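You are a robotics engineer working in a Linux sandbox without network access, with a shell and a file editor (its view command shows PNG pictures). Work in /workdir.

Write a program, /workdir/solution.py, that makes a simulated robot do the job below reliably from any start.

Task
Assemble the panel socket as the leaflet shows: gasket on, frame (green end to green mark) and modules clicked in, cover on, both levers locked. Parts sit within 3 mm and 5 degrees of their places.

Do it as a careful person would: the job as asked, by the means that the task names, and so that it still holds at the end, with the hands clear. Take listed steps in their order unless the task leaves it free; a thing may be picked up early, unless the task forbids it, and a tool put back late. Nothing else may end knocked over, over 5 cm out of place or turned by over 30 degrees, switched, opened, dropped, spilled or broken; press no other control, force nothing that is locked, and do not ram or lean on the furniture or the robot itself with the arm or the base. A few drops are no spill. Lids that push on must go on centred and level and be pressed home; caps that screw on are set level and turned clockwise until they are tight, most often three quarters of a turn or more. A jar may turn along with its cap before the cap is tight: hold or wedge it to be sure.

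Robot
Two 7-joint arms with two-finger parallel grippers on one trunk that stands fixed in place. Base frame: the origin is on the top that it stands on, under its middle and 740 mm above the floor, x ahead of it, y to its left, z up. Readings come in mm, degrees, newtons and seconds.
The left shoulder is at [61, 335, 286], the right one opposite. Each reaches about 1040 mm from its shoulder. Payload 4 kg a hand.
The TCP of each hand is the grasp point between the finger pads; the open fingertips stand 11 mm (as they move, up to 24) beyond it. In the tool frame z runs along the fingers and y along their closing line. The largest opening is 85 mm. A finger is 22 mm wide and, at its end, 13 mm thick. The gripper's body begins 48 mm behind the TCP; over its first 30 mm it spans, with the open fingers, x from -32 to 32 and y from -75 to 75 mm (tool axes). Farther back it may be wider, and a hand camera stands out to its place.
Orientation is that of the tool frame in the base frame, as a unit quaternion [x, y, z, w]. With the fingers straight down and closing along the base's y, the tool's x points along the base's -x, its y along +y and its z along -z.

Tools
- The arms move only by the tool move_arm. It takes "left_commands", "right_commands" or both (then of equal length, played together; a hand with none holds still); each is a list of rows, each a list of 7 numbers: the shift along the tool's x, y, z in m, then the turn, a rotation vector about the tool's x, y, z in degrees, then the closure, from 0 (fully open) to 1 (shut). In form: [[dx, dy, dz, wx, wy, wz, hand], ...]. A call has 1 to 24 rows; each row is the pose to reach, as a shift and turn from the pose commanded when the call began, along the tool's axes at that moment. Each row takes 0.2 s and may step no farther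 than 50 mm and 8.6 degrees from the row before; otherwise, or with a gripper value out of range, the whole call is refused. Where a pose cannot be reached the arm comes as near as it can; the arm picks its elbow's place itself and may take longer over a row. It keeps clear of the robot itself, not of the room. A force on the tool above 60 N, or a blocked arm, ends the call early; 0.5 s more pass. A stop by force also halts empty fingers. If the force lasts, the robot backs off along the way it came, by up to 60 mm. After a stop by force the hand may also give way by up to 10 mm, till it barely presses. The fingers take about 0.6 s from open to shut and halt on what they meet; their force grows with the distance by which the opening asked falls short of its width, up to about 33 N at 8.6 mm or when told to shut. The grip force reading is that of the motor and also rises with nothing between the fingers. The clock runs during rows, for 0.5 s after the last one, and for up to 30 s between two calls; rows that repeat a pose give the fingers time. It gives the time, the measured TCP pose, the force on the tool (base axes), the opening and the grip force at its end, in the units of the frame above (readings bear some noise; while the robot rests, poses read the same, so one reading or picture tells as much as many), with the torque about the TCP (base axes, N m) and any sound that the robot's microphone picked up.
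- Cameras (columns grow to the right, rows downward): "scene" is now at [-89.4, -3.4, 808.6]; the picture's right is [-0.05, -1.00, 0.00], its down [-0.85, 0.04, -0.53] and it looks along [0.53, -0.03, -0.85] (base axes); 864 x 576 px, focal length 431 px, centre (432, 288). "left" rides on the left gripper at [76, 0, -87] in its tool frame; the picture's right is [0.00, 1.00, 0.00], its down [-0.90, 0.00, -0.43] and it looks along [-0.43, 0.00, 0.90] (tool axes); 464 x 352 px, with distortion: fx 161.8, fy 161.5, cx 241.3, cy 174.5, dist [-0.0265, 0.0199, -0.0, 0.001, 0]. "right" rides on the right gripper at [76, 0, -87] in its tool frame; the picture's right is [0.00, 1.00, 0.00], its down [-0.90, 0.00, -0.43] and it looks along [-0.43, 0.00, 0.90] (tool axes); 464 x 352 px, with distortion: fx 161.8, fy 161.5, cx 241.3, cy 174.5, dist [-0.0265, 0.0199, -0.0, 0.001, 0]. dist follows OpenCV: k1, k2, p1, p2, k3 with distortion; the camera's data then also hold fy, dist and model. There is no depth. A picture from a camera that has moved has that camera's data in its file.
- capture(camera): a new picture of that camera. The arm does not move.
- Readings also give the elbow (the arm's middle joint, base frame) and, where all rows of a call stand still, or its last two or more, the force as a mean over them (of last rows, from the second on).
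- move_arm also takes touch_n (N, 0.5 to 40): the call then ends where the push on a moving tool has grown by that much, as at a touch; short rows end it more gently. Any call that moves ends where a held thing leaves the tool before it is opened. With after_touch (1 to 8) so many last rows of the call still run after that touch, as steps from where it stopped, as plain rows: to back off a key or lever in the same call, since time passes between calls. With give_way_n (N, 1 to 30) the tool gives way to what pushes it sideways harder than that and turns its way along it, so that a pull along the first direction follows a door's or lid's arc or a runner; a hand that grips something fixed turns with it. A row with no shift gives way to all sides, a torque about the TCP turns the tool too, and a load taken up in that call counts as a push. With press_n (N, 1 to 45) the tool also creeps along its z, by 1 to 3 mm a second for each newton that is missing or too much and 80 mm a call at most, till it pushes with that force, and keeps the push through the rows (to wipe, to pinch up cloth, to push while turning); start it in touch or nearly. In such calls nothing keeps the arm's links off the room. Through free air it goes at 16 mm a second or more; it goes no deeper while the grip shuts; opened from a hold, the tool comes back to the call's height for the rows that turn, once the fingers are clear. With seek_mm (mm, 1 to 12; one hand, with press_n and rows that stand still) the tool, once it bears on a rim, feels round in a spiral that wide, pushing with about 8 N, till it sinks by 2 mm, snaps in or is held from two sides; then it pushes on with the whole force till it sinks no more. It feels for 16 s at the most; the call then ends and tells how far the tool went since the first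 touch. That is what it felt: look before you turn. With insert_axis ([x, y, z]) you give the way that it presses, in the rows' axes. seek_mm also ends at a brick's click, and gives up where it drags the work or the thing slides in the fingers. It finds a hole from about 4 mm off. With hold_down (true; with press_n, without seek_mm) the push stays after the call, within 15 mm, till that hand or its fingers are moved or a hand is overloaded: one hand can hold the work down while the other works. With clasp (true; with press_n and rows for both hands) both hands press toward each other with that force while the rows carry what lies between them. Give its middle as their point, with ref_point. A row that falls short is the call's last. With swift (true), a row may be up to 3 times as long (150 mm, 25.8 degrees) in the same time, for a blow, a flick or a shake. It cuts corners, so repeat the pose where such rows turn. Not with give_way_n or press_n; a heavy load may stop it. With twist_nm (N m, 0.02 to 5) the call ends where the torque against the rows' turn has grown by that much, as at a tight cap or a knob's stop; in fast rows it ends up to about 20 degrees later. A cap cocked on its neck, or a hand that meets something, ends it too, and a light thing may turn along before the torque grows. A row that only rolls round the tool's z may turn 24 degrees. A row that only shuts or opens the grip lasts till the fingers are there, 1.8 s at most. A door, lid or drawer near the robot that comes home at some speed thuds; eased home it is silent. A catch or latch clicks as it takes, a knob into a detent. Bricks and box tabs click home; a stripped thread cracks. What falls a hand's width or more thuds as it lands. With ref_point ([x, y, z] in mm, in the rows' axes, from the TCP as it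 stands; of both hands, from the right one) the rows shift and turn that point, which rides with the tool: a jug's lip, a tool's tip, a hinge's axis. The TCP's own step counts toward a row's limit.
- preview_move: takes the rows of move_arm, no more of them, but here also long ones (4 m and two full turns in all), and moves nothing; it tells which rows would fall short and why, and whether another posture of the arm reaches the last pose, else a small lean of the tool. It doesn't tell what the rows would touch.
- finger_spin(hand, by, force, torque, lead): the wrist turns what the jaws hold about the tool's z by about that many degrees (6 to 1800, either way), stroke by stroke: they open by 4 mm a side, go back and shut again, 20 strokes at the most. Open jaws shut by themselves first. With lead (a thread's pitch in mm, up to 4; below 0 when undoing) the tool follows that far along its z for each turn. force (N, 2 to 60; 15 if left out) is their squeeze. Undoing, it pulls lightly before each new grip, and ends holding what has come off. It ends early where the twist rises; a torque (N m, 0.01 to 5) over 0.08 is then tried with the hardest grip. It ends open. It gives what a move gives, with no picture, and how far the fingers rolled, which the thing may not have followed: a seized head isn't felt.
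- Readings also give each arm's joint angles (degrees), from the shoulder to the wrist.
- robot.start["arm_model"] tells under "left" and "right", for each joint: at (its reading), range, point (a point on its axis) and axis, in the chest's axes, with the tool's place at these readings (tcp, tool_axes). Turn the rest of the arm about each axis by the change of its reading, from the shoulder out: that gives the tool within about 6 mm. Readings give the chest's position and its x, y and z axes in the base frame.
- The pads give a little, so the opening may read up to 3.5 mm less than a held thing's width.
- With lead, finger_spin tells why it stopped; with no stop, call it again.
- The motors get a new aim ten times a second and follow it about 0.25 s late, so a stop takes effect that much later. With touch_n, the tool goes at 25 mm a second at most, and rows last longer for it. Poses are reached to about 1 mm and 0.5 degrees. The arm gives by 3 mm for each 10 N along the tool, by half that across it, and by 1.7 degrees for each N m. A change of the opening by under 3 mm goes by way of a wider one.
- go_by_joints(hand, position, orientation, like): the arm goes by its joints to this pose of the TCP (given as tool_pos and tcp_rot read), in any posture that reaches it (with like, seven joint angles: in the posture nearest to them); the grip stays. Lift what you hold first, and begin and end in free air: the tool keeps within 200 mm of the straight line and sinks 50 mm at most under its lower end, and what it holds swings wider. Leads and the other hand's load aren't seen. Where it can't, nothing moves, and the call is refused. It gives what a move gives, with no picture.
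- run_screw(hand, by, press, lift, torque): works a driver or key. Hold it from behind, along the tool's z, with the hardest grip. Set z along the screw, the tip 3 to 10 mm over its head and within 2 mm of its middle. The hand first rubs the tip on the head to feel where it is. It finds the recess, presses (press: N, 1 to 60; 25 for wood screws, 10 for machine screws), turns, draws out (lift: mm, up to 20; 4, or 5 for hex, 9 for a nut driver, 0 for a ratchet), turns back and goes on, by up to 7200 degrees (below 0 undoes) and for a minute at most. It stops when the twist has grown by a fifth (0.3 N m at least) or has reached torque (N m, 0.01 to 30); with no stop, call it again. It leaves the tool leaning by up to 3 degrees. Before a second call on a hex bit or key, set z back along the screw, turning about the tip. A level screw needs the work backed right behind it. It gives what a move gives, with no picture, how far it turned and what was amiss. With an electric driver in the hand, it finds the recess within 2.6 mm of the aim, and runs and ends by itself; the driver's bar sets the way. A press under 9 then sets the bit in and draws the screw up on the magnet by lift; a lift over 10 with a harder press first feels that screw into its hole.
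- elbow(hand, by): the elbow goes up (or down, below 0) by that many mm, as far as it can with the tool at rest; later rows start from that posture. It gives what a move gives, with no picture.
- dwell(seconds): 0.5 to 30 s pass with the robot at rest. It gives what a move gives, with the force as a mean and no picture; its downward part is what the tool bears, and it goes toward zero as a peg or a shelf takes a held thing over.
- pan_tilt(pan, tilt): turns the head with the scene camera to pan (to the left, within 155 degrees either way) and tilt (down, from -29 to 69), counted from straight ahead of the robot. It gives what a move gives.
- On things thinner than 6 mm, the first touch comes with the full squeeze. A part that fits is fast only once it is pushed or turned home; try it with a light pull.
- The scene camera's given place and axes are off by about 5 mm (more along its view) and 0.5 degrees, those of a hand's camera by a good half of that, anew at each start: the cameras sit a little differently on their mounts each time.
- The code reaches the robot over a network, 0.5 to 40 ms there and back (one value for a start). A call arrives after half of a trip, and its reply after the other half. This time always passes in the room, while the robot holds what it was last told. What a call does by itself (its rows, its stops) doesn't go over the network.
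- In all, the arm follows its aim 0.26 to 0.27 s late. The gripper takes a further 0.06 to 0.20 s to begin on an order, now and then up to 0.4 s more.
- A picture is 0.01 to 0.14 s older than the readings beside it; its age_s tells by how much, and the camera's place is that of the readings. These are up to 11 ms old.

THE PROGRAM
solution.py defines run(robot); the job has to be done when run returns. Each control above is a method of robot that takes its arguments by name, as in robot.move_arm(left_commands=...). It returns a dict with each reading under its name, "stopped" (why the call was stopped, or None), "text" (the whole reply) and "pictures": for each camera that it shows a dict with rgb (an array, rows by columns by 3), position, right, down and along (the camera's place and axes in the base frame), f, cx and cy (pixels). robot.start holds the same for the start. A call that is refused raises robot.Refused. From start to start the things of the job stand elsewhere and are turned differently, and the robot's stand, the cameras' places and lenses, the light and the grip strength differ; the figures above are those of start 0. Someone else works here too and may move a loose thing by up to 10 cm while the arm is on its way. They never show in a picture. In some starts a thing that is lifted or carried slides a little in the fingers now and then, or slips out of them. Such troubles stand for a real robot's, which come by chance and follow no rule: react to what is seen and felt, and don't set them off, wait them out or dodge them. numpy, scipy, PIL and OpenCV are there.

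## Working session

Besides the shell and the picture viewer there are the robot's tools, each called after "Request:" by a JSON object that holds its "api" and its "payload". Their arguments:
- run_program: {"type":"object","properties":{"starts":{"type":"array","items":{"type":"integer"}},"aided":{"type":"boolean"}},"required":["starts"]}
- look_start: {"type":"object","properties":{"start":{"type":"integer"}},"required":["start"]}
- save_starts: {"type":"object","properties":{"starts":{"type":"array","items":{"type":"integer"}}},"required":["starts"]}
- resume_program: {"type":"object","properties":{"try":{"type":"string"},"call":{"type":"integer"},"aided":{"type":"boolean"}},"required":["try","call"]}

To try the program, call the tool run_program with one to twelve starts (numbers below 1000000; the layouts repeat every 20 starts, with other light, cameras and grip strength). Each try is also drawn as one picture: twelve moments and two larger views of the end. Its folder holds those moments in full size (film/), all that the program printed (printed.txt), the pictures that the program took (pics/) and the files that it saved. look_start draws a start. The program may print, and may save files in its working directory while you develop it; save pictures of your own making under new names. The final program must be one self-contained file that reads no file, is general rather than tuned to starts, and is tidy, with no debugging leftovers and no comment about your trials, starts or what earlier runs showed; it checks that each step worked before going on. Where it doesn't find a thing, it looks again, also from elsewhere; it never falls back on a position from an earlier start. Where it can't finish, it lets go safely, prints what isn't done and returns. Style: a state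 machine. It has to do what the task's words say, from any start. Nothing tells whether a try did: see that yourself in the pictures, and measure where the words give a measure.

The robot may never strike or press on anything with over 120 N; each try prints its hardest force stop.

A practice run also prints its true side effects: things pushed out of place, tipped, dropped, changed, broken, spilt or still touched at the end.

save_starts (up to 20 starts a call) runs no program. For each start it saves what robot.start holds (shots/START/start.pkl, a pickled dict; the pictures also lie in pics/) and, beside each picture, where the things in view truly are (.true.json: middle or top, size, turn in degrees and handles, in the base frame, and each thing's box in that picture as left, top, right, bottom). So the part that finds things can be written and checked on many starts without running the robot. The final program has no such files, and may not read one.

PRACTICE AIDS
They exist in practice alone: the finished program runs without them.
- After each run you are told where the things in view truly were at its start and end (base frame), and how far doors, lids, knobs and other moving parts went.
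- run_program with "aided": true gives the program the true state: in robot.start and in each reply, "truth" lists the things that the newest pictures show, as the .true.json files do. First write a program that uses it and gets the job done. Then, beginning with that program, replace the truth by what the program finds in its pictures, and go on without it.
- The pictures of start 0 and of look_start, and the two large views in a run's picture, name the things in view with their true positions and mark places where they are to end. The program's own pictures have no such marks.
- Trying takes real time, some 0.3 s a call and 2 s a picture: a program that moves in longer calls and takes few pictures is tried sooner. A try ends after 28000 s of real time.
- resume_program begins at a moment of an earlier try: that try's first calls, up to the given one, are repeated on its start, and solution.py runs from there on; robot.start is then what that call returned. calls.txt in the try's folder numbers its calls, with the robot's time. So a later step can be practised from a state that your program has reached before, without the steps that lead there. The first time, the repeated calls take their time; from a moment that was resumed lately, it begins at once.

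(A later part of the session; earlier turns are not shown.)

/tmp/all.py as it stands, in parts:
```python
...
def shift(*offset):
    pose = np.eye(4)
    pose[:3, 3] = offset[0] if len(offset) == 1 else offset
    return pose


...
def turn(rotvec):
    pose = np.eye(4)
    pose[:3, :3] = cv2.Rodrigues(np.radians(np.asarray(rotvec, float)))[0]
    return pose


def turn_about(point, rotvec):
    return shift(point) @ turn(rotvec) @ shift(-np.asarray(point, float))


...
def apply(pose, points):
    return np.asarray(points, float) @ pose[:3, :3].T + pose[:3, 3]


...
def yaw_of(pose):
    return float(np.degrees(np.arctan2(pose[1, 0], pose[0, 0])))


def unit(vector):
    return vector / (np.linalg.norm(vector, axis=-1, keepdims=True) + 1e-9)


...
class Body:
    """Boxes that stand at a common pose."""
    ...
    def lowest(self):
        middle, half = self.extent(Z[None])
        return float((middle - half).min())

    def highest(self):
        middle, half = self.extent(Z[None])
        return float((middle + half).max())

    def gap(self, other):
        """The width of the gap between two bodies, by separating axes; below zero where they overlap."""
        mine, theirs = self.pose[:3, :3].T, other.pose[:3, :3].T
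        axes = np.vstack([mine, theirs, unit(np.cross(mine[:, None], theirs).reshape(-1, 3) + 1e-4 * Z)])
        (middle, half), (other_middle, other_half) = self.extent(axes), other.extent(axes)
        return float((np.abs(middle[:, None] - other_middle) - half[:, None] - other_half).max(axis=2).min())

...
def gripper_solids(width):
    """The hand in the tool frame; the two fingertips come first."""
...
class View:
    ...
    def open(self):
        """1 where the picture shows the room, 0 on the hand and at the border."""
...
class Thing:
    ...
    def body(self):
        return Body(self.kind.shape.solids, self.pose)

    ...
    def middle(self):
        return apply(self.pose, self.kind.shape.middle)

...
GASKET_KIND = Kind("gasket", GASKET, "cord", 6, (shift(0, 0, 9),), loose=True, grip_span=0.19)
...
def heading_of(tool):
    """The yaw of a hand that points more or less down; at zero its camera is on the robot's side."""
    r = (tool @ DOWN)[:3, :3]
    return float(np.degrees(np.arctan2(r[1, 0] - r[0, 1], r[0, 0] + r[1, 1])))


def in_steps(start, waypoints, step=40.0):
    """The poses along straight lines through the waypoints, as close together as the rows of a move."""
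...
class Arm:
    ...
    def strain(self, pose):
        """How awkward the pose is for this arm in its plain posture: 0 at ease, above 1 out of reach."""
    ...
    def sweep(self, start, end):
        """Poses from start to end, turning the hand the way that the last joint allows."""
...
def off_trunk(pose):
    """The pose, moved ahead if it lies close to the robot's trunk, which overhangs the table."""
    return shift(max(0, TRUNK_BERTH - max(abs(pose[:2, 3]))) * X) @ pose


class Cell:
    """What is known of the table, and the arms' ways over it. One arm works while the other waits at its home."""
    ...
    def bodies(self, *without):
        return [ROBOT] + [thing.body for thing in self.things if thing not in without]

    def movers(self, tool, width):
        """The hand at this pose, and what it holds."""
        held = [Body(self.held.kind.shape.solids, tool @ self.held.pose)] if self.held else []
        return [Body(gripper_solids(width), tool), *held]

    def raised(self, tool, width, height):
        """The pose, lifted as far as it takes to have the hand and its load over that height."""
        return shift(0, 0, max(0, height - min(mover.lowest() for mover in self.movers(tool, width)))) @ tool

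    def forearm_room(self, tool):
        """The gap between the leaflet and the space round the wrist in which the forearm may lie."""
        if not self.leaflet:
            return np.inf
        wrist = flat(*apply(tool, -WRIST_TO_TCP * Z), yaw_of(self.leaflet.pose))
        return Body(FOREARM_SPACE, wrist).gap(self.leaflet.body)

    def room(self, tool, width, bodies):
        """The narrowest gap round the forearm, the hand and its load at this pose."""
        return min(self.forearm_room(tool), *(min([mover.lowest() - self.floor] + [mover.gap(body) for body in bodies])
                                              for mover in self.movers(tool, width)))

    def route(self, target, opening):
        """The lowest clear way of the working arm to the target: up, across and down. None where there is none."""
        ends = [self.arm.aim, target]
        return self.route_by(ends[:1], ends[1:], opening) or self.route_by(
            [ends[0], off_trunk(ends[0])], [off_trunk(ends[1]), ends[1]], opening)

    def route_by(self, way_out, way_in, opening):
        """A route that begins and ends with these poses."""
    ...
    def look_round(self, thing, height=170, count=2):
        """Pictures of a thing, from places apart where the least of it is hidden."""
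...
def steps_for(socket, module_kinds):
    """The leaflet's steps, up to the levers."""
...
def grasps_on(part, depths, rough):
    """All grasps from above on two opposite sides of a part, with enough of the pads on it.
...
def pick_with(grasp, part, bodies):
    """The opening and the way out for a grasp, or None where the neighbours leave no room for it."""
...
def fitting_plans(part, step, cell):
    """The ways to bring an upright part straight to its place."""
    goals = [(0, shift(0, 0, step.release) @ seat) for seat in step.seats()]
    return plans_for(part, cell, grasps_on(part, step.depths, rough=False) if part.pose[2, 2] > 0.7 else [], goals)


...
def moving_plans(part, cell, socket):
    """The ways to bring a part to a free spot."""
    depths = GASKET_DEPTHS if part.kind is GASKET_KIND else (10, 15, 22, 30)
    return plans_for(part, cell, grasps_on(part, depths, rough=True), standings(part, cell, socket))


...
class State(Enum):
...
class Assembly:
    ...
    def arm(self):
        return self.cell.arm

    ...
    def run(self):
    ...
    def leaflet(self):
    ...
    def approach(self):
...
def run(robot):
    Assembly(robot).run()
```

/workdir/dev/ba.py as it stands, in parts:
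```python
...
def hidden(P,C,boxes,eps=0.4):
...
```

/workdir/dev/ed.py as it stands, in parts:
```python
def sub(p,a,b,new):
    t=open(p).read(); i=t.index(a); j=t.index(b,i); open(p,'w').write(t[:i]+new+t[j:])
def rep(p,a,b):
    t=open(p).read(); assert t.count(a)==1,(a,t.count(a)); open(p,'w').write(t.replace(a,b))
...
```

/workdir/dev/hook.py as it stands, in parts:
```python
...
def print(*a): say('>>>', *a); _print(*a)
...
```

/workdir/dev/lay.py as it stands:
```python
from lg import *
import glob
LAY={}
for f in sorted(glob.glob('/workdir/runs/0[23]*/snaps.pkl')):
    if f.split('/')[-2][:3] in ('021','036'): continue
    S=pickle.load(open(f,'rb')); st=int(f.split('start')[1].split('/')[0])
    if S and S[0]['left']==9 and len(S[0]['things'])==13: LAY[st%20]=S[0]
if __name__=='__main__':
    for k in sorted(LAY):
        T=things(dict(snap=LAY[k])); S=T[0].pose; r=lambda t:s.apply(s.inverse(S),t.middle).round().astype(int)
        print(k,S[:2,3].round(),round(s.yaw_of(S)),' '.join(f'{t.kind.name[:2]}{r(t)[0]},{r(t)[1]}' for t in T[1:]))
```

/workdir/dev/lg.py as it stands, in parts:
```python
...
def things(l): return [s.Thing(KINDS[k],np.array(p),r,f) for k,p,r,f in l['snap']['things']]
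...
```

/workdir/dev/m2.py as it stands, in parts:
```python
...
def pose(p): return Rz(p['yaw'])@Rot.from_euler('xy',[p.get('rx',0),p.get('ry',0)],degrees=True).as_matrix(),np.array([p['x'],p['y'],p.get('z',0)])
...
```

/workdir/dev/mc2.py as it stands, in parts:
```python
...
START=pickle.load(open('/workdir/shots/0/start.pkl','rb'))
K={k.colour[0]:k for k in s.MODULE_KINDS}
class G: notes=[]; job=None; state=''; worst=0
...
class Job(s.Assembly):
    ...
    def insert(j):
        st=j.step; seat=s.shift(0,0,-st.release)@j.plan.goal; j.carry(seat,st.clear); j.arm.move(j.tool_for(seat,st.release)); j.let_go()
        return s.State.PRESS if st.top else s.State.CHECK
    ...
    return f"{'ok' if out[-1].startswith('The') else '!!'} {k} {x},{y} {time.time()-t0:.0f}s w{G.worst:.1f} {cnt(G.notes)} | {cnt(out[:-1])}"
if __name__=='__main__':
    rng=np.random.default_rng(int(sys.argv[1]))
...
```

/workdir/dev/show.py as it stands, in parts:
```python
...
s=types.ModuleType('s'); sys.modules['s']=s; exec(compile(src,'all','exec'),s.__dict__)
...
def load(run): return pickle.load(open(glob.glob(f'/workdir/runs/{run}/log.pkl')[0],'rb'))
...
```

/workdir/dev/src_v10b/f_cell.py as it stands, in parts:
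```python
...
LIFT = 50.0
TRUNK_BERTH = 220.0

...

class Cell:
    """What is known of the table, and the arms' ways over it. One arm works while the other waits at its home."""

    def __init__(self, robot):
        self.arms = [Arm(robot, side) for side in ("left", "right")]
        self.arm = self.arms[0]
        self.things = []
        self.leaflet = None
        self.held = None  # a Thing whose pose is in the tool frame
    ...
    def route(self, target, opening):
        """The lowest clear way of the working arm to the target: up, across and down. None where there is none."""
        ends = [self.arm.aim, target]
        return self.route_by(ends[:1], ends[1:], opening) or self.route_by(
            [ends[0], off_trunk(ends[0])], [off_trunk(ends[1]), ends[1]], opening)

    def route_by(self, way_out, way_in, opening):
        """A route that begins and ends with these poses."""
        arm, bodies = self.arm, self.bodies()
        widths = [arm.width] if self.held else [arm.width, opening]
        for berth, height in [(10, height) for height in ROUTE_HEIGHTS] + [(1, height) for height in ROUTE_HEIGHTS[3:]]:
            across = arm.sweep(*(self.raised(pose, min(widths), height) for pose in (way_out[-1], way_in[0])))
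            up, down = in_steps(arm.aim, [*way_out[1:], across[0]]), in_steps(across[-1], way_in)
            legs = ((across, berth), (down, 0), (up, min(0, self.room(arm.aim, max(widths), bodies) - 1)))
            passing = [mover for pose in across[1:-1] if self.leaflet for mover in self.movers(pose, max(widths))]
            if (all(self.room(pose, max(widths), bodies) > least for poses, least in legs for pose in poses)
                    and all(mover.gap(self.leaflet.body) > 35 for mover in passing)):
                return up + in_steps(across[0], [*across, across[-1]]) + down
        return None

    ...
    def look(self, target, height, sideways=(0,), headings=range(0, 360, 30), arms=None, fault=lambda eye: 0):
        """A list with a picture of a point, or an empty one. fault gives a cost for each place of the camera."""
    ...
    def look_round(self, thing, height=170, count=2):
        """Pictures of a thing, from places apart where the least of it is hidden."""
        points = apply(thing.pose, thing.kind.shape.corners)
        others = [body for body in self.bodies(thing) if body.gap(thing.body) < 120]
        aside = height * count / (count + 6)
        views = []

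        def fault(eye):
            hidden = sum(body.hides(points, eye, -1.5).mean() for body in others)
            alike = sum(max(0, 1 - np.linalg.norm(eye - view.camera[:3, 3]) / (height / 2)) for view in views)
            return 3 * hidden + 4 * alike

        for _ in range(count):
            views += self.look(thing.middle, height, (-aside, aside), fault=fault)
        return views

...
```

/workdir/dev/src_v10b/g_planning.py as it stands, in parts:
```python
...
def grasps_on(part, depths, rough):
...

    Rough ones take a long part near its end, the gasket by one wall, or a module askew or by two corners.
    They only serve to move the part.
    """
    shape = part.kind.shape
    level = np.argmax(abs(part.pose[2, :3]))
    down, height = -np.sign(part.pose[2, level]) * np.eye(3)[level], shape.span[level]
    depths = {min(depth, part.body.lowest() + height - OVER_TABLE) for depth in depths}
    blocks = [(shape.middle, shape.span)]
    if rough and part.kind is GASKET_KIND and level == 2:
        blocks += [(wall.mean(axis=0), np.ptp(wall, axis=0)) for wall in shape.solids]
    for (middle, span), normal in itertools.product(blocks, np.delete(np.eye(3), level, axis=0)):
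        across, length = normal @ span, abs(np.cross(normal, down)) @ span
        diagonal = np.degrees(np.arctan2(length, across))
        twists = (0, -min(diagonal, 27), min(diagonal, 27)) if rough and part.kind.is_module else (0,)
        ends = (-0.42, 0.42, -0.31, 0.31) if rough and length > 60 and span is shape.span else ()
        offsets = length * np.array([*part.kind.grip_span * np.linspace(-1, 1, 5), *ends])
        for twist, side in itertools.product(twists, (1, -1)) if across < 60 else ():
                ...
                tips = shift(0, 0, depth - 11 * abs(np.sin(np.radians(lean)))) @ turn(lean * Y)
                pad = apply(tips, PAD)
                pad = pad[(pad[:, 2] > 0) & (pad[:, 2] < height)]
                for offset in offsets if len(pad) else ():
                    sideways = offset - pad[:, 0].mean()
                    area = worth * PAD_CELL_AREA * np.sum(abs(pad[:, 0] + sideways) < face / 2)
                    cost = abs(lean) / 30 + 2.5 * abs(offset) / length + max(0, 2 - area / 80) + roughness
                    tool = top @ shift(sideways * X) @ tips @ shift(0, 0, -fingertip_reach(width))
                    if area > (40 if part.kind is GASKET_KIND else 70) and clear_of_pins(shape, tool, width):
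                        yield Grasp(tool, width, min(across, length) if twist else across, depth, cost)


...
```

```bash
cd /workdir/dev; export OMP_NUM_THREADS=1; cat ed.py; cat build.sh; head -12 show.py; cat > mc3.py <<'E'
"""a part moved by up to 100 mm; planning only"""
from mc2 import *
def setup(k,i):
    T=things(dict(snap=LAY[k])); steps=s.steps_for(T[0].pose,[K[x] for x in 'owbwpy'])
    for st in steps[:i]:
        p=[t for t in T if t.kind is st.kind and not t.fitted][0]; p.pose,p.fitted=st.seat,True
    return T,steps[i:],[t for t in T if t.kind is steps[i].kind and not t.fitted][0]
def moved(p,dx,dy,dyaw):
    ax=np.argmax(abs(p.pose[2,:3])); up=np.sign(p.pose[2,ax])*p.pose[:3,ax]
    v=np.cross(up,s.Z); R=s.turn(s.unit(v)*np.degrees(np.arcsin(np.linalg.norm(v))))
    P=s.shift(dx,dy,0)@s.turn_about(p.middle,dyaw*s.Z)@s.shift(p.middle)@R@s.shift(-p.middle)@p.pose
    return s.shift(0,0,-s.Body(p.kind.shape.solids,P).lowest())@P
def cases(seed,n):
    rng=np.random.default_rng(seed); out=[]; ks=sorted(LAY)
    while len(out)<n:
        k=ks[rng.integers(len(ks))]; i=int(rng.choice([0,0,1,1,2,3,4,5,6,7,8,8])); T,steps,p=setup(k,i)
        r,a=100*np.sqrt(rng.uniform(.1,1)),rng.uniform(0,6.283); d=(round(r*np.cos(a)),round(r*np.sin(a)),round(rng.uniform(-30,30)))
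        p.pose=moved(p,*d)
        gaps=[p.body.gap(t.body) for t in T if t is not p]; gr=p.body.gap(s.ROBOT)
        if min(gaps)<3 or gr<3: continue
        far=min(np.hypot(p.middle[0]-61,p.middle[1]-sg*335) for sg in(1,-1))
        if gr<90 or gaps[1]<90 or gaps[0]<20 or far>720 or rng.random()<.08: out.append((k,i,*d))
    return out
class Job3(Job):
    def unfold(j):
        c=j.cell
        for a in c.arms: a.unfold(); a.ridge=s.apply(j.T[1].pose,s.LEAFLET_RIDGE)
        c.things,c.leaflet,c.floor,j.socket=list(j.T),j.T[1],0,j.T[0]; c.arm=c.arms[j.T[0].pose[0,0]<0]
        j.steps=j.S; j.open_levers={}
        return s.State.CHOOSE
    def done(j,seat):
        r=Job.done(j,seat)
        if j.target.kind not in [st.kind for st in j.steps] or True: j.steps.clear()
        return r
    def recover(j):
        if j.troubles>=3: return None
        return Job.recover(j)
def one3(case,keep=False):
    k,i,*d=case; T,steps,p=setup(k,i); p.pose=moved(p,*d); p.rating=2
    info=f"{case} {p.kind.name[:3]} at{p.middle[:2].round().astype(int)} y{s.yaw_of(p.pose):.0f} up{p.pose[2,2]:.0f} R{p.body.gap(s.ROBOT):.0f} L{p.body.gap(T[1].body):.0f} S{p.body.gap(T[0].body):.0f}"
    G.notes=[]; G.worst=0; out=[]; s.print=lambda *a: out.append(a[0])
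    j=G.job=Job3(types.SimpleNamespace(start=START,Refused=KeyError)); j.T=T; j.S=steps; j.target=p; t0=time.time()
    if keep: j.unfold(); j.part=p; return j
    try: j.run()
    except Exception: out.append(traceback.format_exc()[-200:])
    cnt=lambda L:' '.join(f'{a}x{n}' if n>1 else a for a,n in collections.Counter(L).items())
    return f"{'ok' if out[-1].startswith('The') else '!!'} {info} {time.time()-t0:.0f}s w{G.worst:.1f} {cnt(G.notes)} | {cnt(out[:-1])}"
if __name__=='__main__':
    C=cases(int(sys.argv[1]),int(sys.argv[2])) if sys.argv[1].isdigit() else [eval(l[3:l.index(')')+1]) for l in open(sys.argv[1]) if l.startswith('!!') or l.strip()[-1]!='|']
    with Pool(2) as p:
        for r in p.imap_unordered(one3,C): print(r,flush=True)
E
cd /workdir; python3 - <<'E'
import sys; sys.path.insert(0,'dev')
from ed import *
rep(F,'''        widths = [arm.width] if self.held else [arm.width, opening]
''','''        opening = arm.width if self.held else opening
        narrow, wide = sorted((arm.width, opening))
''')
rep(F,'self.raised(pose, min(widths), height)','self.raised(pose, narrow, height)')
rep(F,'''            legs = ((across, berth), (down, 0), (up, min(0, self.room(arm.aim, max(widths), bodies) - 1)))
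            passing = [mover for pose in across[1:-1] if self.leaflet for mover in self.movers(pose, max(widths))]
            if (all(self.room(pose, max(widths), bodies) > least for poses, least in legs for pose in poses)
''','''            legs = ((across, wide, berth), (down, opening, 0), (up, wide, min(0, self.room(arm.aim, wide, bodies) - 1)))
            passing = [mover for pose in across[1:-1] if self.leaflet for mover in self.movers(pose, wide)]
            if (all(self.room(pose, width, bodies) > least for poses, width, least in legs for pose in poses)
''')
E
bash dev/build.sh; cd dev; python3 q1.py | grep -c "to True"; timeout 500 python3 mc3.py 1 160 > /tmp/m1.txt; wc -l /tmp/m1.txt; grep -v '| $' /tmp/m1.txt | cut -c1-230
```

```text
def sub(p,a,b,new):
    t=open(p).read(); i=t.index(a); j=t.index(b,i); open(p,'w').write(t[:i]+new+t[j:])
def rep(p,a,b):
    t=open(p).read(); assert t.count(a)==1,(a,t.count(a)); open(p,'w').write(t.replace(a,b))
B,C,D,A,F,G,H,K=['/workdir/src/'+x for x in('b_shapes.py','c_vision.py','d_finding.py','e_arm.py','f_cell.py','g_planning.py','h_assembly.py')]+['/workdir/dev/hook.py']
#!/bin/bash
cd /workdir; cat src/*.py "$@" > solution.py; python3 -m py_compile solution.py
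import sys; sys.path.insert(0,'/workdir'); sys.path.insert(0,'/workdir/dev')
import pickle, glob, numpy as np, cv2, types
from sheet import sheet
src=''.join(open(f).read() for f in sorted(glob.glob(__import__('os').environ.get('SRC','/workdir/src')+'/*.py')))
s=types.ModuleType('s'); sys.modules['s']=s; exec(compile(src,'all','exec'),s.__dict__)
open('/tmp/all.py','w').write(src)
class FA:
    pass
ARMS={}
def mkview(l,mount=None,arm=None):
    pic=dict(rgb=l['rgb'] if 'rgb' in l else cv2.imdecode(l['png'],1),f=l['f'][0],fy=l['f'][1],cx=l['c'][0],cy=l['c'][1],dist=l['lens'])
    if l['side']:
0
160 /tmp/m1.txt
```

```bash
cd /workdir/dev; export OMP_NUM_THREADS=1; head -30 /tmp/m1.txt | cut -c1-200; cat >> q1.py <<'E'
q=s.fitting_plans(p,j.step,c)[0]; over,tool=q.way_in(p); c.arm=q.arm; a=q.arm; print(a.aim[:3,3],a.width,over[:3,3],s.heading_of(over))
B=c.bodies()
for way_out,way_in in (([a.aim],[over]),([a.aim,s.off_trunk(a.aim)],[s.off_trunk(over),over])):
  for h in (70,155,320):
    across=a.sweep(*(c.raised(pose,68,h) for pose in (way_out[-1],way_in[0])))
    down=s.in_steps(across[-1],way_in)
    print(h,[int(c.room(x,85,B)) for x in across],[(x[:3,3].round().tolist(),round(c.room(x,68,B),1)) for x in down])
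E
python3 q1.py | tail -7
```

```text
!! (13, 4, 1, -35, 2) blu at[658 -47] y35 up1 R533 L278 S18 0s w0.0  | 
!! (4, 1, 33, -61, -5) fra at[363 198] y130 up1 R204 L245 S14 0s w0.0  | 
!! (8, 4, -32, -32, 17) blu at[ 451 -191] y59 up1 R324 L72 S95 0s w0.0  | 
!! (5, 4, 31, 50, 28) blu at[ 566 -157] y133 up1 R440 L181 S16 0s w0.0  | 
!! (5, 1, 21, 86, 20) fra at[389 -16] y102 up1 R250 L118 S25 0s w0.0  | 
!! (1, 7, -61, -17, -18) yel at[633  70] y-25 up1 R510 L300 S6 0s w0.0  | 
!! (11, 1, 63, -25, -18) fra at[519 145] y41 up1 R356 L328 S4 0s w0.0  | 
!! (14, 5, -36, -89, 0) whi at[ 486 -228] y104 up1 R360 L83 S91 0s w0.0  | 
!! (13, 2, -67, -2, -29) ora at[ 457 -199] y108 up1 R330 L31 S91 0s w0.0  | 
!! (4, 7, -53, 62, 16) yel at[ 465 -214] y158 up1 R343 L71 S129 0s w0.0  | 
!! (1, 5, 12, -59, -15) whi at[417 103] y131 up1 R291 L112 S59 0s w0.0  | 
!! (17, 8, 11, -76, 2) cov at[ 394 -113] y72 up1 R240 L46 S24 0s w0.0  | 
!! (13, 2, -35, -25, -14) ora at[ 489 -222] y123 up1 R362 L32 S85 0s w0.0  | 
!! (3, 1, -67, 16, 23) fra at[352 -49] y111 up1 R206 L46 S37 0s w0.0  | 
!! (18, 3, -29, -31, 7) whi at[ 433 -107] y140 up1 R308 L127 S45 0s w0.0  | 
!! (10, 6, 49, 7, -26) pur at[ 422 -151] y87 up1 R296 L208 S18 0s w0.0  | 
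!! (1, 5, 34, 16, -25) whi at[439 178] y121 up1 R312 L80 S94 0s w0.0  | 
!! (8, 3, -47, -46, 0) whi at[ 454 -156] y36 up1 R329 L99 S70 0s w0.0  | 
!! (2, 5, -30, -59, -18) whi at[371 -95] y5 up1 R252 L86 S80 0s w0.0  | 
!! (3, 3, -61, 55, 29) whi at[477 148] y179 up1 R359 L305 S16 0s w0.0  | 
!! (12, 7, 17, 30, -11) yel at[506 141] y-14 up1 R385 L147 S18 0s w0.0  | 
!! (19, 4, -40, 55, 28) blu at[342 169] y174 up1 R223 L215 S15 0s w0.0  | 
!! (17, 4, 48, -44, -18) blu at[ 781 -368] y33 up1 R657 L253 S307 0s w0.0  | 
!! (16, 6, -68, 6, -2) pur at[ 344 -184] y107 up1 R218 L7 S160 0s w0.0  | 
!! (4, 3, -80, 1, -5) whi at[295 -66] y124 up1 R169 L29 S61 0s w0.0  | 
!! (17, 6, -49, -39, 14) pur at[ 485 -331] y133 up1 R359 L22 S166 0s w0.0  | 
!! (17, 8, -39, -77, 13) cov at[ 344 -114] y83 up1 R201 L11 S63 0s w0.0  | 
!! (11, 4, -77, 2, -18) blu at[ 389 -129] y15 up1 R268 L87 S92 0s w0.0  | 
!! (5, 1, -51, 64, -17) fra at[317 -38] y65 up1 R170 L36 S79 0s w0.0  | 
!! (7, 8, -9, -55, -1) cov at[ 402 -117] y69 up1 R246 L48 S21 0s w0.0  | 
[ 229.  -692.5  380. ] 85.0 [ 29.  203.7  87.6] 13.0
70 [220, 202, 181, 142, 112, 108, 104, 84, 54, 17, -1, 17, 53, 57, 46, 26, -1, -16, -26, -47, -55, -50, -25, -10, 15, 34, 0] [([29.0, 204.0, 88.0], 5.5)]
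155 [220, 204, 178, 138, 110, 108, 103, 96, 67, 27, 17, 56, 78, 74, 42, 8, -13, -22, -41, -54, -55, -27, -6, 12, 35, 0] [([29.0, 204.0, 144.0], 5.5), ([29.0, 204.0, 116.0], 5.5), ([29.0, 204.0, 88.0], 5.5)]
320 [220, 210, 178, 138, 110, 108, 103, 96, 105, 85, 83, 92, 96, 89, 42, 8, -13, -22, -41, -54, -55, -27, -6, 12, 36, 11] [([29.0, 204.0, 301.0], 7.5), ([29.0, 204.0, 266.0], 5.5), ([29.0, 204.0, 230.0], 5.5), ([29.0, 204.0, 194.0], 5.5), ([29.0, 204.0, 159.0], 5.5), ([29.0, 204.0, 123.0], 5.5), ([29.0, 204.0, 88.0], 5.5)]
70 [220, 201, 182, 143, 112, 107, 102, 82, 51, 14, -3, 15, 50, 57, 48, 35, 10, -6, -15, -36, -43, -46, -25, -10, 15, 34, 0] [([45.0, 204.0, 88.0], 5.5), ([29.0, 204.0, 88.0], 5.5)]
155 [220, 204, 179, 138, 109, 106, 100, 94, 64, 25, 17, 52, 76, 75, 55, 21, -3, -12, -31, -41, -47, -24, 5, 12, 35, 0] [([45.0, 204.0, 144.0], 5.5), ([45.0, 204.0, 116.0], 5.5), ([45.0, 204.0, 88.0], 5.5), ([29.0, 204.0, 88.0], 5.5)]
320 [220, 209, 179, 138, 109, 106, 100, 98, 107, 85, 83, 89, 102, 101, 55, 21, -3, -12, -31, -41, -47, -24, 5, 12, 36, 11] [([45.0, 204.0, 301.0], 7.5), ([45.0, 204.0, 266.0], 5.5), ([45.0, 204.0, 230.0], 5.5), ([45.0, 204.0, 194.0], 5.5), ([45.0, 204.0, 159.0], 5.5), ([45.0, 204.0, 123.0], 5.5), ([45.0, 204.0, 88.0], 5.5), ([29.0, 204.0, 88.0], 5.5)]
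```

```bash
cd /workdir; export OMP_NUM_THREADS=1; grep -n "off_trunk\|TRUNK_BERTH" src/*.py; python3 - <<'E'
import sys; sys.path.insert(0,'dev')
from ed import *
sub(F,'TRUNK_BERTH = 220.0','class Cell:','''TRUNK_BERTHS = (170, 230)


def ahead_of(x, pose):
    """The pose, moved ahead to x if it lies behind that, as between the robot's trunk and an arm's base."""
    return shift(max(0, x - pose[0, 3]) * X) @ pose


''')
sub(F,'        ends = [self.arm.aim, target]','    def route_by','''        start = self.arm.aim
        ways = [([start], [target])] + [([start, ahead_of(x, start)], [ahead_of(x, target), target])
                                        for x in TRUNK_BERTHS if x > min(start[0, 3], target[0, 3])]
        return next(filter(None, (self.route_by(*way, opening) for way in ways)), None)

''')
E
bash dev/build.sh; cd dev; sed -i '/^q=s.fitting_plans/,$d' q1.py; python3 q1.py | grep -c "to True"; sed -i 's/{cnt(out\[:-1\])}"$/{cnt(out[:-1])}{out[-1] if out[-1][:3] not in ("The","Not") else ""}"/' mc3.py; python3 -c "
from mc3 import *
print(one3((13, 4, 1, -35, 2)))"
```

```text
src/f_cell.py:7:TRUNK_BERTH = 220.0
src/f_cell.py:10:def off_trunk(pose):
src/f_cell.py:12:    return shift(max(0, TRUNK_BERTH - max(abs(pose[:2, 3]))) * X) @ pose
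src/f_cell.py:56:            [ends[0], off_trunk(ends[0])], [off_trunk(ends[1]), ends[1]], opening)
32
!! (13, 4, 1, -35, 2) blu at[658 -47] y35 up1 R533 L278 S18 0s w0.0  | c.arm=c.arms[j.T[0].pose[0,0]<0]
                                                                         ~~~~~~^^^^^^^^^^^^^^^^^^^^
TypeError: list indices must be integers or slices, not numpy.bool
```

```bash
cd /workdir/dev; export OMP_NUM_THREADS=1; sed -i 's/c.arms\[j.T\[0\].pose\[0,0\]<0\]/c.arms[int(j.T[0].pose[0,0]<0)]/' mc3.py; timeout 570 python3 mc3.py 1 300 > /tmp/m1.txt; wc -l /tmp/m1.txt; grep -c '^ok' /tmp/m1.txt; grep -c 'move:' /tmp/m1.txt; grep -v '^ok.*| $' /tmp/m1.txt | cut -c1-230
```

```text
300 /tmp/m1.txt
297
4
!! (1, 0, 79, -53, 14) gas at[790 160] y59 up1 R626 L341 S119 19s w0.7 move:ye | approach: there is no way to take the gasketx3
!! (0, 0, 95, -5, 1) gas at[803 121] y71 up1 R648 L386 S197 9s w0.6  | approach: there is no way to take the gasketx3
!! (10, 4, -72, 54, -28) blu at[80 66] y7 up1 R24 L62 S263 4s w0.0 nolook:lookblx6 | look: no look at blue modulex3
```

```bash
cd /workdir; export OMP_NUM_THREADS=1; python3 - <<'E'
import sys; sys.path.insert(0,'dev')
from ed import *
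rep(G,'''    blocks = [(shape.middle, shape.span)]
''','''    least_area = 70 if part.kind is not GASKET_KIND else 25 if rough else 40
    blocks = [(shape.middle, shape.span)]
''')
rep(G,'if area > (40 if part.kind is GASKET_KIND else 70) and','if area > least_area and')
E
bash dev/build.sh; cd dev; python3 mc3.py /tmp/m1.txt | cut -c1-200; cat > q2.py <<'E'
from mc3 import *
j=one3((10, 4, -72, 54, -28),True); c=j.cell; p=j.part
_go=s.Cell.go
def go(c,t,o,then=()):
    r=c.route(t,o); print('  go',c.arm.side,t[:3,3].round(),t[:3,2].round(2),round(s.heading_of(t)),'room',round(c.room(t,o,c.bodies())),bool(r), r and round(max(c.arm.strain(x) for x in r),2)); return _go(c,t,o,then)
s.Cell.go=go
print(len(c.look_round(p))); print(len(c.look_round(p,260)))
j.step
print(len(s.fitting_plans(p,j.step,c)), len(s.moving_plans(p,c,j.socket)))
print(j.approach())
E
python3 q2.py 2>&1 | tail -50
```

```text
ok (1, 0, 79, -53, 14) gas at[790 160] y59 up1 R626 L341 S119 6s w0.6 move:ga | 
ok (0, 0, 95, -5, 1) gas at[803 121] y71 up1 R648 L386 S197 8s w1.0 move:ga | 
!! (10, 4, -72, 54, -28) blu at[80 66] y7 up1 R24 L62 S263 5s w0.0 nolook:lookblx6 | look: no look at blue modulex3
0
  go right [120.   6. 191.] [-0. -0. -1.] -120 room 10 True 1.05
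  go right [ 10. 107. 187.] [-0.  -0.2 -1. ] -120 room 21 False None
  go right [ 22. 142. 179.] [-0.  -0.2 -1. ] -150 room 11 True 0.12
2
0 0
Traceback (most recent call last):
  File "/workdir/dev/q2.py", line 10, in <module>
    print(j.approach())
          ~~~~~~~~~~^^
  File "all", line 1912, in approach
s.Trouble: there is no way to take the blue module
```

```bash
cd /workdir/dev; export OMP_NUM_THREADS=1; cat > q3.py <<'E'
from mc3 import *
j=one3(eval(sys.argv[1]),True); c=j.cell; p=j.part
print(c.leaflet.body.highest(), s.apply(c.leaflet.pose,[(-218,0,0),(218,0,0),(-218,297,0),(218,297,0),(-218,150,-170),(218,150,-170)]).round())
R=[]
for g in s.grasps_on(p,s.GASKET_DEPTHS if p.kind is s.GASKET_KIND else (10,15,22,30),True):
    tool=p.pose@g.tool; hand=s.Body(s.gripper_solids(g.width),tool)
    st=min(a.strain(tool) for a in c.arms); fr=c.forearm_room(tool); gr=hand.gap(s.ROBOT); gl=hand.gap(c.leaflet.body); go=min(hand.gap(b) for b in c.bodies(p)[1:])
    R.append((min(gr,go,fr-5,(1-st)*50),f'{tool[:3,3].round()} z{tool[:3,2].round(2).tolist()} h{s.heading_of(tool):.0f} st{st:.2f} fore{fr:.0f} R{gr:.0f} L{gl:.0f} other{go:.0f}',g))
for r in sorted(R,key=lambda r:-r[0])[:10]: k=s.pick_with(r[2],p,c.bodies(p)); print(r[1],k and round(k.cost,1))
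E
python3 q3.py "(10, 4, -72, 54, -28)"; (timeout 1500 python3 mc3.py 2 900 > /tmp/m2.txt &) 
```

```text
268.58602409227115 [[270.  32.   4.]
 [516. 391.   4.]
 [147. 115. 261.]
 [393. 475. 262.]
 [ 86. 157.  49.]
 [333. 517.  49.]]
[79. 74. 28.] z[0.0, -0.0, -1.0] h-83 st0.00 fore20 R-8 L-6 other-6 None
[80. 70. 28.] z[0.0, -0.0, -1.0] h-83 st0.00 fore20 R-8 L-6 other-6 None
[74. 75. 50.] z[0.28, -0.42, -0.87] h-56 st0.26 fore0 R-5 L-8 other-8 None
[77. 71. 50.] z[0.28, -0.42, -0.87] h-56 st0.25 fore0 R-8 L-7 other-7 None
[72. 78. 50.] z[0.28, -0.42, -0.87] h-56 st0.26 fore0 R-2 L-9 other-9 None
[72. 78. 50.] z[0.28, -0.42, -0.87] h124 st0.98 fore0 R-8 L-9 other-9 None
[79. 74. 36.] z[0.0, -0.0, -1.0] h-83 st0.00 fore28 R-4 L-10 other-10 None
[80. 70. 36.] z[0.0, -0.0, -1.0] h-83 st0.00 fore28 R-8 L-10 other-10 None
[76. 72. 45.] z[0.28, -0.42, -0.87] h-56 st0.25 fore-5 R-8 L-8 other-8 None
[74. 75. 45.] z[0.28, -0.42, -0.87] h-56 st0.26 fore-5 R-5 L-9 other-9 None
```

```bash
sleep 575; wc -l /tmp/m2.txt
```

```text
413 /tmp/m2.txt
```

```bash
for i in $(seq 57); do pgrep -f mc3.py >/dev/null || break; sleep 10; done; wc -l /tmp/m2.txt; grep -c 'move:' /tmp/m2.txt; grep -v '^ok.*| $' /tmp/m2.txt | cut -c1-200; grep nolook /tmp/m2.txt | grep '^ok' | cut -c1-200
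```

```text
807 /tmp/m2.txt
19
!! (10, 4, -24, 95, 23) blu at[128 107] y58 up1 R66 L10 S266 4s w0.0 nolook:lookblx6 | look: no look at blue modulex3
!! (10, 4, -33, 86, -26) blu at[119  98] y9 up1 R66 L14 S258 4s w0.0 nolook:lookblx6 | look: no look at blue modulex3
!! (10, 4, -78, 43, 8) blu at[74 55] y43 up1 R14 L80 S261 4s w0.0 nolook:lookblx6 | look: no look at blue modulex3
!! (10, 4, 29, 50, 6) blu at[181  62] y41 up1 R66 L14 S190 32s w1.0  | approach: there is no way to take the blue modulex3
!! (10, 4, -74, 44, -6) blu at[78 56] y29 up1 R20 L75 S257 4s w0.0 nolook:lookblx6 | look: no look at blue modulex3
!! (10, 4, -61, 40, -11) blu at[91 52] y24 up1 R31 L70 S245 3s w0.0 nolook:lookblx6 | look: no look at blue modulex3
```

```bash
cd /workdir/dev; export OMP_NUM_THREADS=1; for c in "(10, 4, -24, 95, 23)" "(10, 4, -33, 86, -26)" "(10, 4, 29, 50, 6)" "(10, 4, -61, 40, -11)" "(10, 4, -78, 43, 8)"; do echo $c; python3 q3.py "$c" | sed -n 7,10p; done; sleep 120; wc -l /tmp/m2.txt;  grep -v '^ok.*| $' /tmp/m2.txt | cut -c1-200 | tail -n +7; grep -n "def find_leaflet" -A32 ../src/d_finding.py
```

```text
(10, 4, -24, 95, 23)
[109. 109.  45.] z[0.86, -0.08, -0.5] h-5 st0.84 fore16 R-4 L-10 other-10 None
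[109. 109.  45.] z[0.86, -0.08, -0.5] h175 st0.84 fore16 R-4 L-10 other-10 None
[111. 109.  33.] z[0.86, -0.08, -0.5] h-5 st0.83 fore14 R-4 L-11 other-11 None
[111. 109.  33.] z[0.86, -0.08, -0.5] h175 st0.83 fore14 R-4 L-11 other-11 None
(10, 4, -33, 86, -26)
[108. 102.  25.] z[0.82, -0.27, -0.5] h162 st0.73 fore35 R-1 L-13 other-13 None
[108. 102.  25.] z[0.82, -0.27, -0.5] h-18 st0.73 fore35 R-1 L-13 other-13 None
[110. 101.  25.] z[0.82, -0.27, -0.5] h162 st0.73 fore33 R-1 L-15 other-15 None
[110. 101.  25.] z[0.82, -0.27, -0.5] h-18 st0.73 fore33 R-1 L-15 other-15 None
(10, 4, 29, 50, 6)
[186.  43.  45.] z[-0.21, 0.84, -0.5] h104 st0.37 fore27 R21 L1 other1 None
[185.  45.  49.] z[-0.17, 0.69, -0.71] h104 st0.00 fore17 R14 L0 other0 None
[185.  45.  44.] z[-0.17, 0.69, -0.71] h104 st0.00 fore14 R15 L0 other0 None
[185.  45.  40.] z[-0.21, 0.84, -0.5] h104 st0.34 fore26 R22 L-1 other-1 None
(10, 4, -61, 40, -11)
[103.  42.  25.] z[-0.67, 0.55, -0.5] h141 st0.00 fore6 R4 L20 other20 None
[100.  45.  25.] z[-0.67, 0.55, -0.5] h141 st0.00 fore3 R2 L20 other20 None
[104.  41.  33.] z[-0.67, 0.55, -0.5] h141 st0.00 fore11 R-2 L20 other20 None
[106.  40.  45.] z[-0.67, 0.55, -0.5] h141 st0.00 fore19 R-4 L21 other21 None
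(10, 4, -78, 43, 8)
[61. 70. 46.] z[0.59, -0.64, -0.5] h-47 st0.60 fore61 R-5 L6 other6 None
[61. 70. 46.] z[0.59, -0.64, -0.5] h133 st0.99 fore61 R-5 L6 other6 None
[92. 48. 45.] z[-0.81, 0.3, -0.5] h160 st0.00 fore-1 R1 L-1 other-1 None
[62. 68. 41.] z[0.59, -0.64, -0.5] h-47 st0.57 fore59 R-6 L6 other6 None
900 /tmp/m2.txt
!! (10, 4, -54, 48, -1) blu at[98 60] y34 up1 R38 L61 S246 37s w1.6  | approach: there is no way to take the blue modulex3
329:def find_leaflet(views, socket):
330-    """The leaflet stands somewhere round the socket and faces it."""
331-    poses = np.array([socket.pose @ turn(yaw * Z) @ shift(x, y, 0) @ LEAFLET_KIND.rests[0] for yaw in range(0, 360, 6)
332-                      for x in range(-160, 161, 20) for y in range(140, 341, 20)])
333-    scores = likelihood(LEAFLET_KIND, poses, views, [], 2.5)
334-    return best_of(refine(LEAFLET_KIND, pose, views, []) for pose in poses[np.argsort(-scores)[:4]])
335-
336-
337-def patch_of(thing, points, face, views, others):
338-    """For each picture that shows it well, the pixels of a patch on one of the thing's faces."""
339-    points, face = apply(thing.pose, points), thing.pose[:3, :3] @ face
340-    return [(view, view.project(points)[None]) for view in views
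341-            if unit(view.camera[:3, 3] - points.mean(axis=0)) @ face > 0.4 and view.shows(points, others).all()]
342-
343-
344-def holes_on(part, views, others):
345-    """How spotted the face is that the part's pose takes for its top; None where no picture shows it."""
346-    span = part.kind.shape.span
347-    long, short = (X, Y) if span[0] > span[1] else (Y, X)
348-    steps = np.linspace(-0.385, 0.385, int(long @ span * 0.8))
349-    points = [span * (step * long + side * short + Z) for step in steps for side in np.linspace(-0.24, 0.24, 5)]
350-    trend = np.vander(steps, 3)
351-    spots = []
352-    for view, pixels in patch_of(part, points, Z, views, others):
353-        lines = sample(view.rgb, pixels).reshape(len(steps), -1)
354-        rest = lines - trend @ np.linalg.lstsq(trend, lines, rcond=None)[0]
355-        spots.append(rest.reshape(-1, 3).std(axis=0).max() / lines.reshape(-1, 3).mean(axis=0).max())
356-    return max(spots, default=None)
357-
358-
359-def green_at(pose, views, others):
360-    """How green the +x end of a frame at this pose is."""
361-    points = apply(pose, [(x, y, z) for x in (52, 56) for y in (-3, 0, 3) for z in (14, 18, 22)])
```

View /workdir/runs/042_start130/film.png

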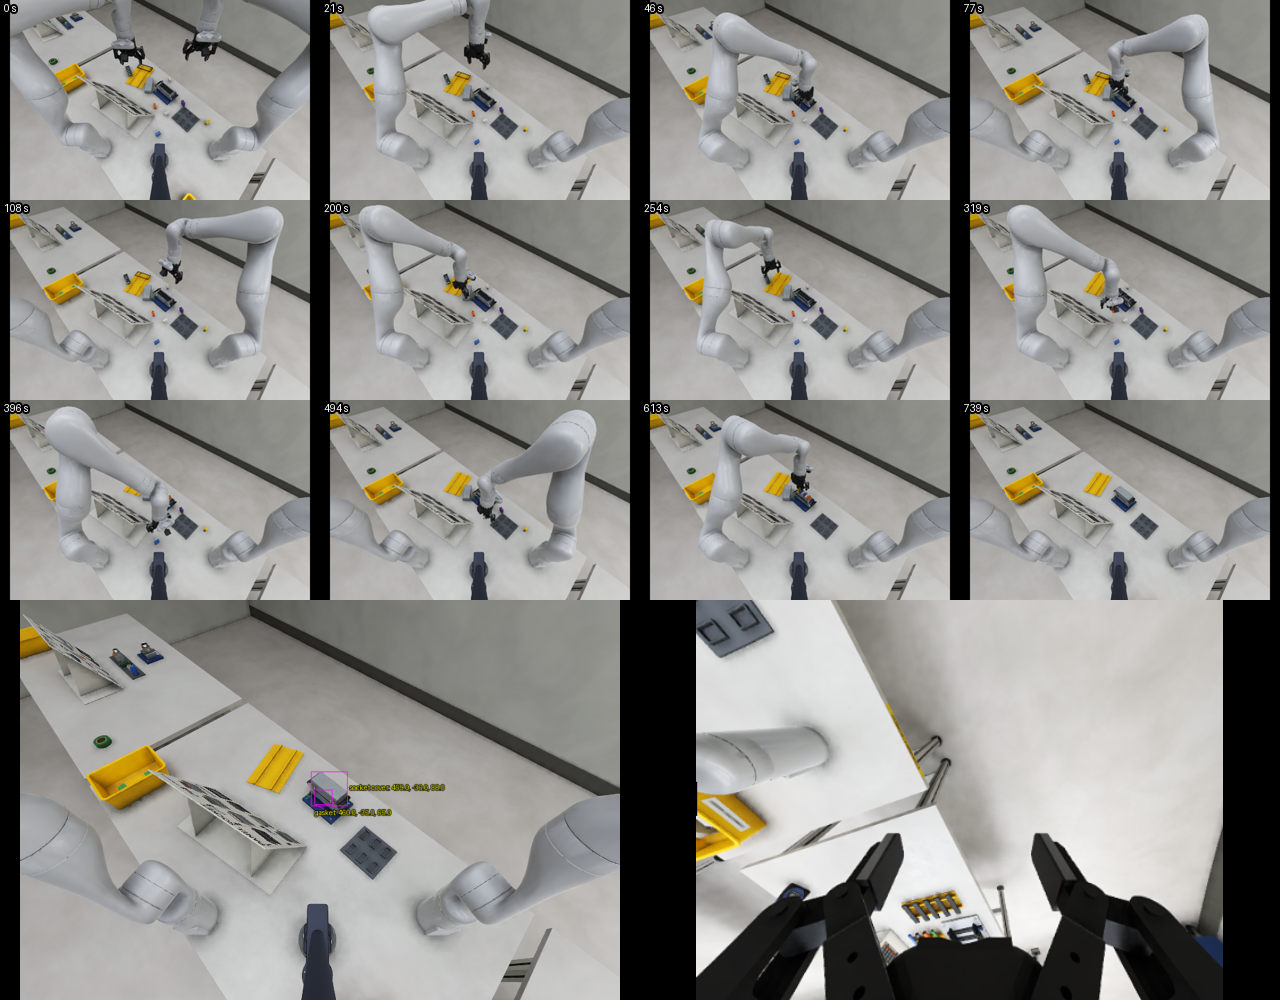

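```bash
cd /workdir; export OMP_NUM_THREADS=1; python3 - <<'E'
import sys; sys.path.insert(0,'dev')
from ed import *
rep(F,'''        """Pictures of a thing, from places apart where the least of it is hidden."""''','''        """Pictures of a thing, from places apart where the least of it is hidden; from higher up where it is tight."""''')
rep(F,'''            views += self.look(thing.middle, height, (-aside, aside), fault=fault)
''','''            views += (self.look(thing.middle, height, (-aside, aside), fault=fault)
                      or self.look(thing.middle, 1.5 * height, (-aside, aside), fault=fault))
''')
E
awk 'length>120' src/*.py; bash dev/build.sh; cd dev; python3 mc3.py /tmp/m2.txt | cut -c1-200; sed -n 1,75p ../src/f_cell.py
```

```text
!! (10, 4, -33, 86, -26) blu at[119  98] y9 up1 R66 L14 S258 28s w1.1 nolook:lookblx6 | approach: there is no way to take the blue modulex3
!! (10, 4, -24, 95, 23) blu at[128 107] y58 up1 R66 L10 S266 41s w1.1 nolook:lookblx6 | approach: there is no way to take the blue modulex3
!! (10, 4, -78, 43, 8) blu at[74 55] y43 up1 R14 L80 S261 31s w1.1 nolook:lookblx6 | approach: there is no way to take the blue modulex3
!! (10, 4, 29, 50, 6) blu at[181  62] y41 up1 R66 L14 S190 26s w1.0  | approach: there is no way to take the blue modulex3
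!! (10, 4, -74, 44, -6) blu at[78 56] y29 up1 R20 L75 S257 27s w1.1 nolook:lookblx6 | approach: there is no way to take the blue modulex3
!! (10, 4, -61, 40, -11) blu at[91 52] y24 up1 R31 L70 S245 28s w1.0 nolook:lookblx6 | approach: there is no way to take the blue modulex3
!! (10, 4, -54, 48, -1) blu at[98 60] y34 up1 R38 L61 S246 23s w1.6  | approach: there is no way to take the blue modulex3


# ======================================================================== the work cell

ROUTE_HEIGHTS = (70, 95, 120, 155, 200, 250, 320)
LIFT = 50.0
TRUNK_BERTHS = (170, 230)


def ahead_of(x, pose):
    """The pose, moved ahead to x if it lies behind that, as between the robot's trunk and an arm's base."""
    return shift(max(0, x - pose[0, 3]) * X) @ pose


class Cell:
    """What is known of the table, and the arms' ways over it. One arm works while the other waits at its home."""

    def __init__(self, robot):
        self.arms = [Arm(robot, side) for side in ("left", "right")]
        self.things = []
        self.leaflet = None
        self.held = None  # a Thing whose pose is in the tool frame
        self.tried = []  # poses of the tool at which a grasp has been tried
        self.spots = []  # places where parts have been set down
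        self.floor = TALLEST_THING  # below this height there may be things that aren't known yet

    def bodies(self, *without):
        return [ROBOT] + [thing.body for thing in self.things if thing not in without]

    def movers(self, tool, width):
        """The hand at this pose, and what it holds."""
        held = [Body(self.held.kind.shape.solids, tool @ self.held.pose)] if self.held else []
        return [Body(gripper_solids(width), tool), *held]

    def raised(self, tool, width, height):
        """The pose, lifted as far as it takes to have the hand and its load over that height."""
        return shift(0, 0, max(0, height - min(mover.lowest() for mover in self.movers(tool, width)))) @ tool

    def forearm_room(self, tool):
        """The gap between the leaflet and the space round the wrist in which the forearm may lie."""
        if not self.leaflet:
            return np.inf
        wrist = flat(*apply(tool, -WRIST_TO_TCP * Z), yaw_of(self.leaflet.pose))
        return Body(FOREARM_SPACE, wrist).gap(self.leaflet.body)

    def room(self, tool, width, bodies):
        """The narrowest gap round the forearm, the hand and its load at this pose."""
        return min(self.forearm_room(tool), *(min([mover.lowest() - self.floor] + [mover.gap(body) for body in bodies])
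                                              for mover in self.movers(tool, width)))

    def route(self, target, opening):
        """The lowest clear way of the working arm to the target: up, across and down. None where there is none."""
        start = self.arm.aim
        ways = [([start], [target])] + [([start, ahead_of(x, start)], [ahead_of(x, target), target])
                                        for x in TRUNK_BERTHS if x > min(start[0, 3], target[0, 3])]
        return next(filter(None, (self.route_by(*way, opening) for way in ways)), None)

    def route_by(self, way_out, way_in, opening):
        """A route that begins and ends with these poses."""
        arm, bodies = self.arm, self.bodies()
        opening = arm.width if self.held else opening
        narrow, wide = sorted((arm.width, opening))
        for berth, height in [(10, height) for height in ROUTE_HEIGHTS] + [(1, height) for height in ROUTE_HEIGHTS[3:]]:
            across = arm.sweep(*(self.raised(pose, narrow, height) for pose in (way_out[-1], way_in[0])))
            up, down = in_steps(arm.aim, [*way_out[1:], across[0]]), in_steps(across[-1], way_in)
            legs = ((across, wide, berth), (down, opening, 0), (up, wide, min(0, self.room(arm.aim, wide, bodies) - 1)))
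            passing = [mover for pose in across[1:-1] if self.leaflet for mover in self.movers(pose, wide)]
            if (all(self.room(pose, width, bodies) > least for poses, width, least in legs for pose in poses)
                    and all(mover.gap(self.leaflet.body) > 35 for mover in passing)):
                return up + in_steps(across[0], [*across, across[-1]]) + down
        return None

    def when_lifted(self, part, arm, tool, width):
        """The cell as it will be when an arm has taken the part with the tool at this pose, and lifted it."""
```

Request:
{"api": "run_program", "payload": {"starts": [122]}}

```text
start 122: the program ran to its end; ended at 710 s after 458 calls; force stops 0; side effects: none; picture: runs/043_start122/film.png
truly, at the start (base frame, mm): gasket middle [261.0, 237.0, 17.0], turned 143.0 degrees; socket cover middle [117.0, 159.0, 30.0], turned 7.0 degrees; module frame middle [401.0, 245.0, 11.0], turned -70.0 degrees; orange power module middle [650.0, 3.0, 17.0], turned -169.0 degrees; white signal module middle [400.0, -37.0, 17.0], turned -158.0 degrees; blue air module middle [484.0, -169.0, 17.0], turned 34.0 degrees; white signal module middle [372.0, 12.0, 17.0], turned -116.0 degrees; purple data module middle [579.0, 48.0, 17.0], turned -56.0 degrees; yellow brake module middle [733.0, -88.0, 17.0], turned -41.0 degrees; leaflet middle [272.0, -271.0, 133.0], turned 143.0 degrees; right locking lever middle [408.0, 87.0, 52.0], turned to 45.0 degrees (shut 0.0, open 45.0); left locking lever middle [511.0, -17.0, 52.0], turned to 45.0 degrees (shut 0.0, open 45.0); ribbed parts board middle [210.0, 169.0, 7.0], turned 143.0 degrees; module stand middle [605.0, -152.0, 6.0], turned 135.0 degrees
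truly, at the end (base frame, mm): gasket middle [460.0, 35.0, 65.0], turned 135.0 degrees; socket cover middle [460.0, 35.0, 88.0], turned 135.0 degrees; module frame middle [459.0, 36.0, 75.0], turned 135.0 degrees; orange power module middle [491.0, 4.0, 84.0], turned 135.0 degrees; white signal module middle [478.0, 17.0, 84.0], turned -45.0 degrees; blue air module middle [466.0, 29.0, 84.0], turned 135.0 degrees; white signal module middle [453.0, 42.0, 84.0], turned -45.0 degrees; purple data module middle [441.0, 54.0, 84.0], turned -45.0 degrees; yellow brake module middle [429.0, 67.0, 84.0], turned -45.0 degrees; connector hood middle [494.0, -719.0, 28.0], turned 140.0 degrees
truly, parts that move: right locking lever turns from 0 (shut) to 45 (open) degrees: 45 at the start, -0 to 45 on the way, -0 at the end; left locking lever turns from 0 (shut) to 45 (open) degrees: 45 at the start, -0 to 45 on the way, -0 at the end
The socket is assembled.
```

```bash
cd /workdir; python3 - <<'E'
import cv2,numpy as np,json,glob,os
run='043_start122'
fs=sorted(glob.glob(f'runs/{run}/pics/*.png'),key=lambda f:int(os.path.basename(f).split('_')[0]))[-11:-3]
t=[]
for f in fs:
    im=cv2.resize(cv2.imread(f),(325,246)); cv2.putText(im,os.path.basename(f),(3,14),0,.5,(0,0,255),1); t.append(im)
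    d=json.load(open(f[:-3]+'json')); d=d.get('camera_data',d); print(f[-13:],np.round(d['position']),np.round(d['along'],2))
cv2.imwrite('/tmp/w.png',np.vstack([np.hstack(t[:4]),np.hstack(t[4:])]))
E
```

```text
416_right.png [764. -53. 205.] [-0.12 -0.14 -0.98]
420_right.png [461.  99. 262.] [-0.12 -0.12 -0.99]
434_right.png [ 75. 189. 203.] [-0.   -0.43 -0.9 ]
438_right.png [160. 190. 202.] [-0.   -0.43 -0.9 ]
442_right.png [ 24. 166. 174.] [ 0.54 -0.03 -0.84]
448_right.png [ 29. 162. 176.] [ 0.54 -0.03 -0.84]
453_right.png [514. -18. 238.] [-0.31  0.3  -0.9 ]
470_right.png [464. -10. 237.] [-0.37  0.22 -0.9 ]
```

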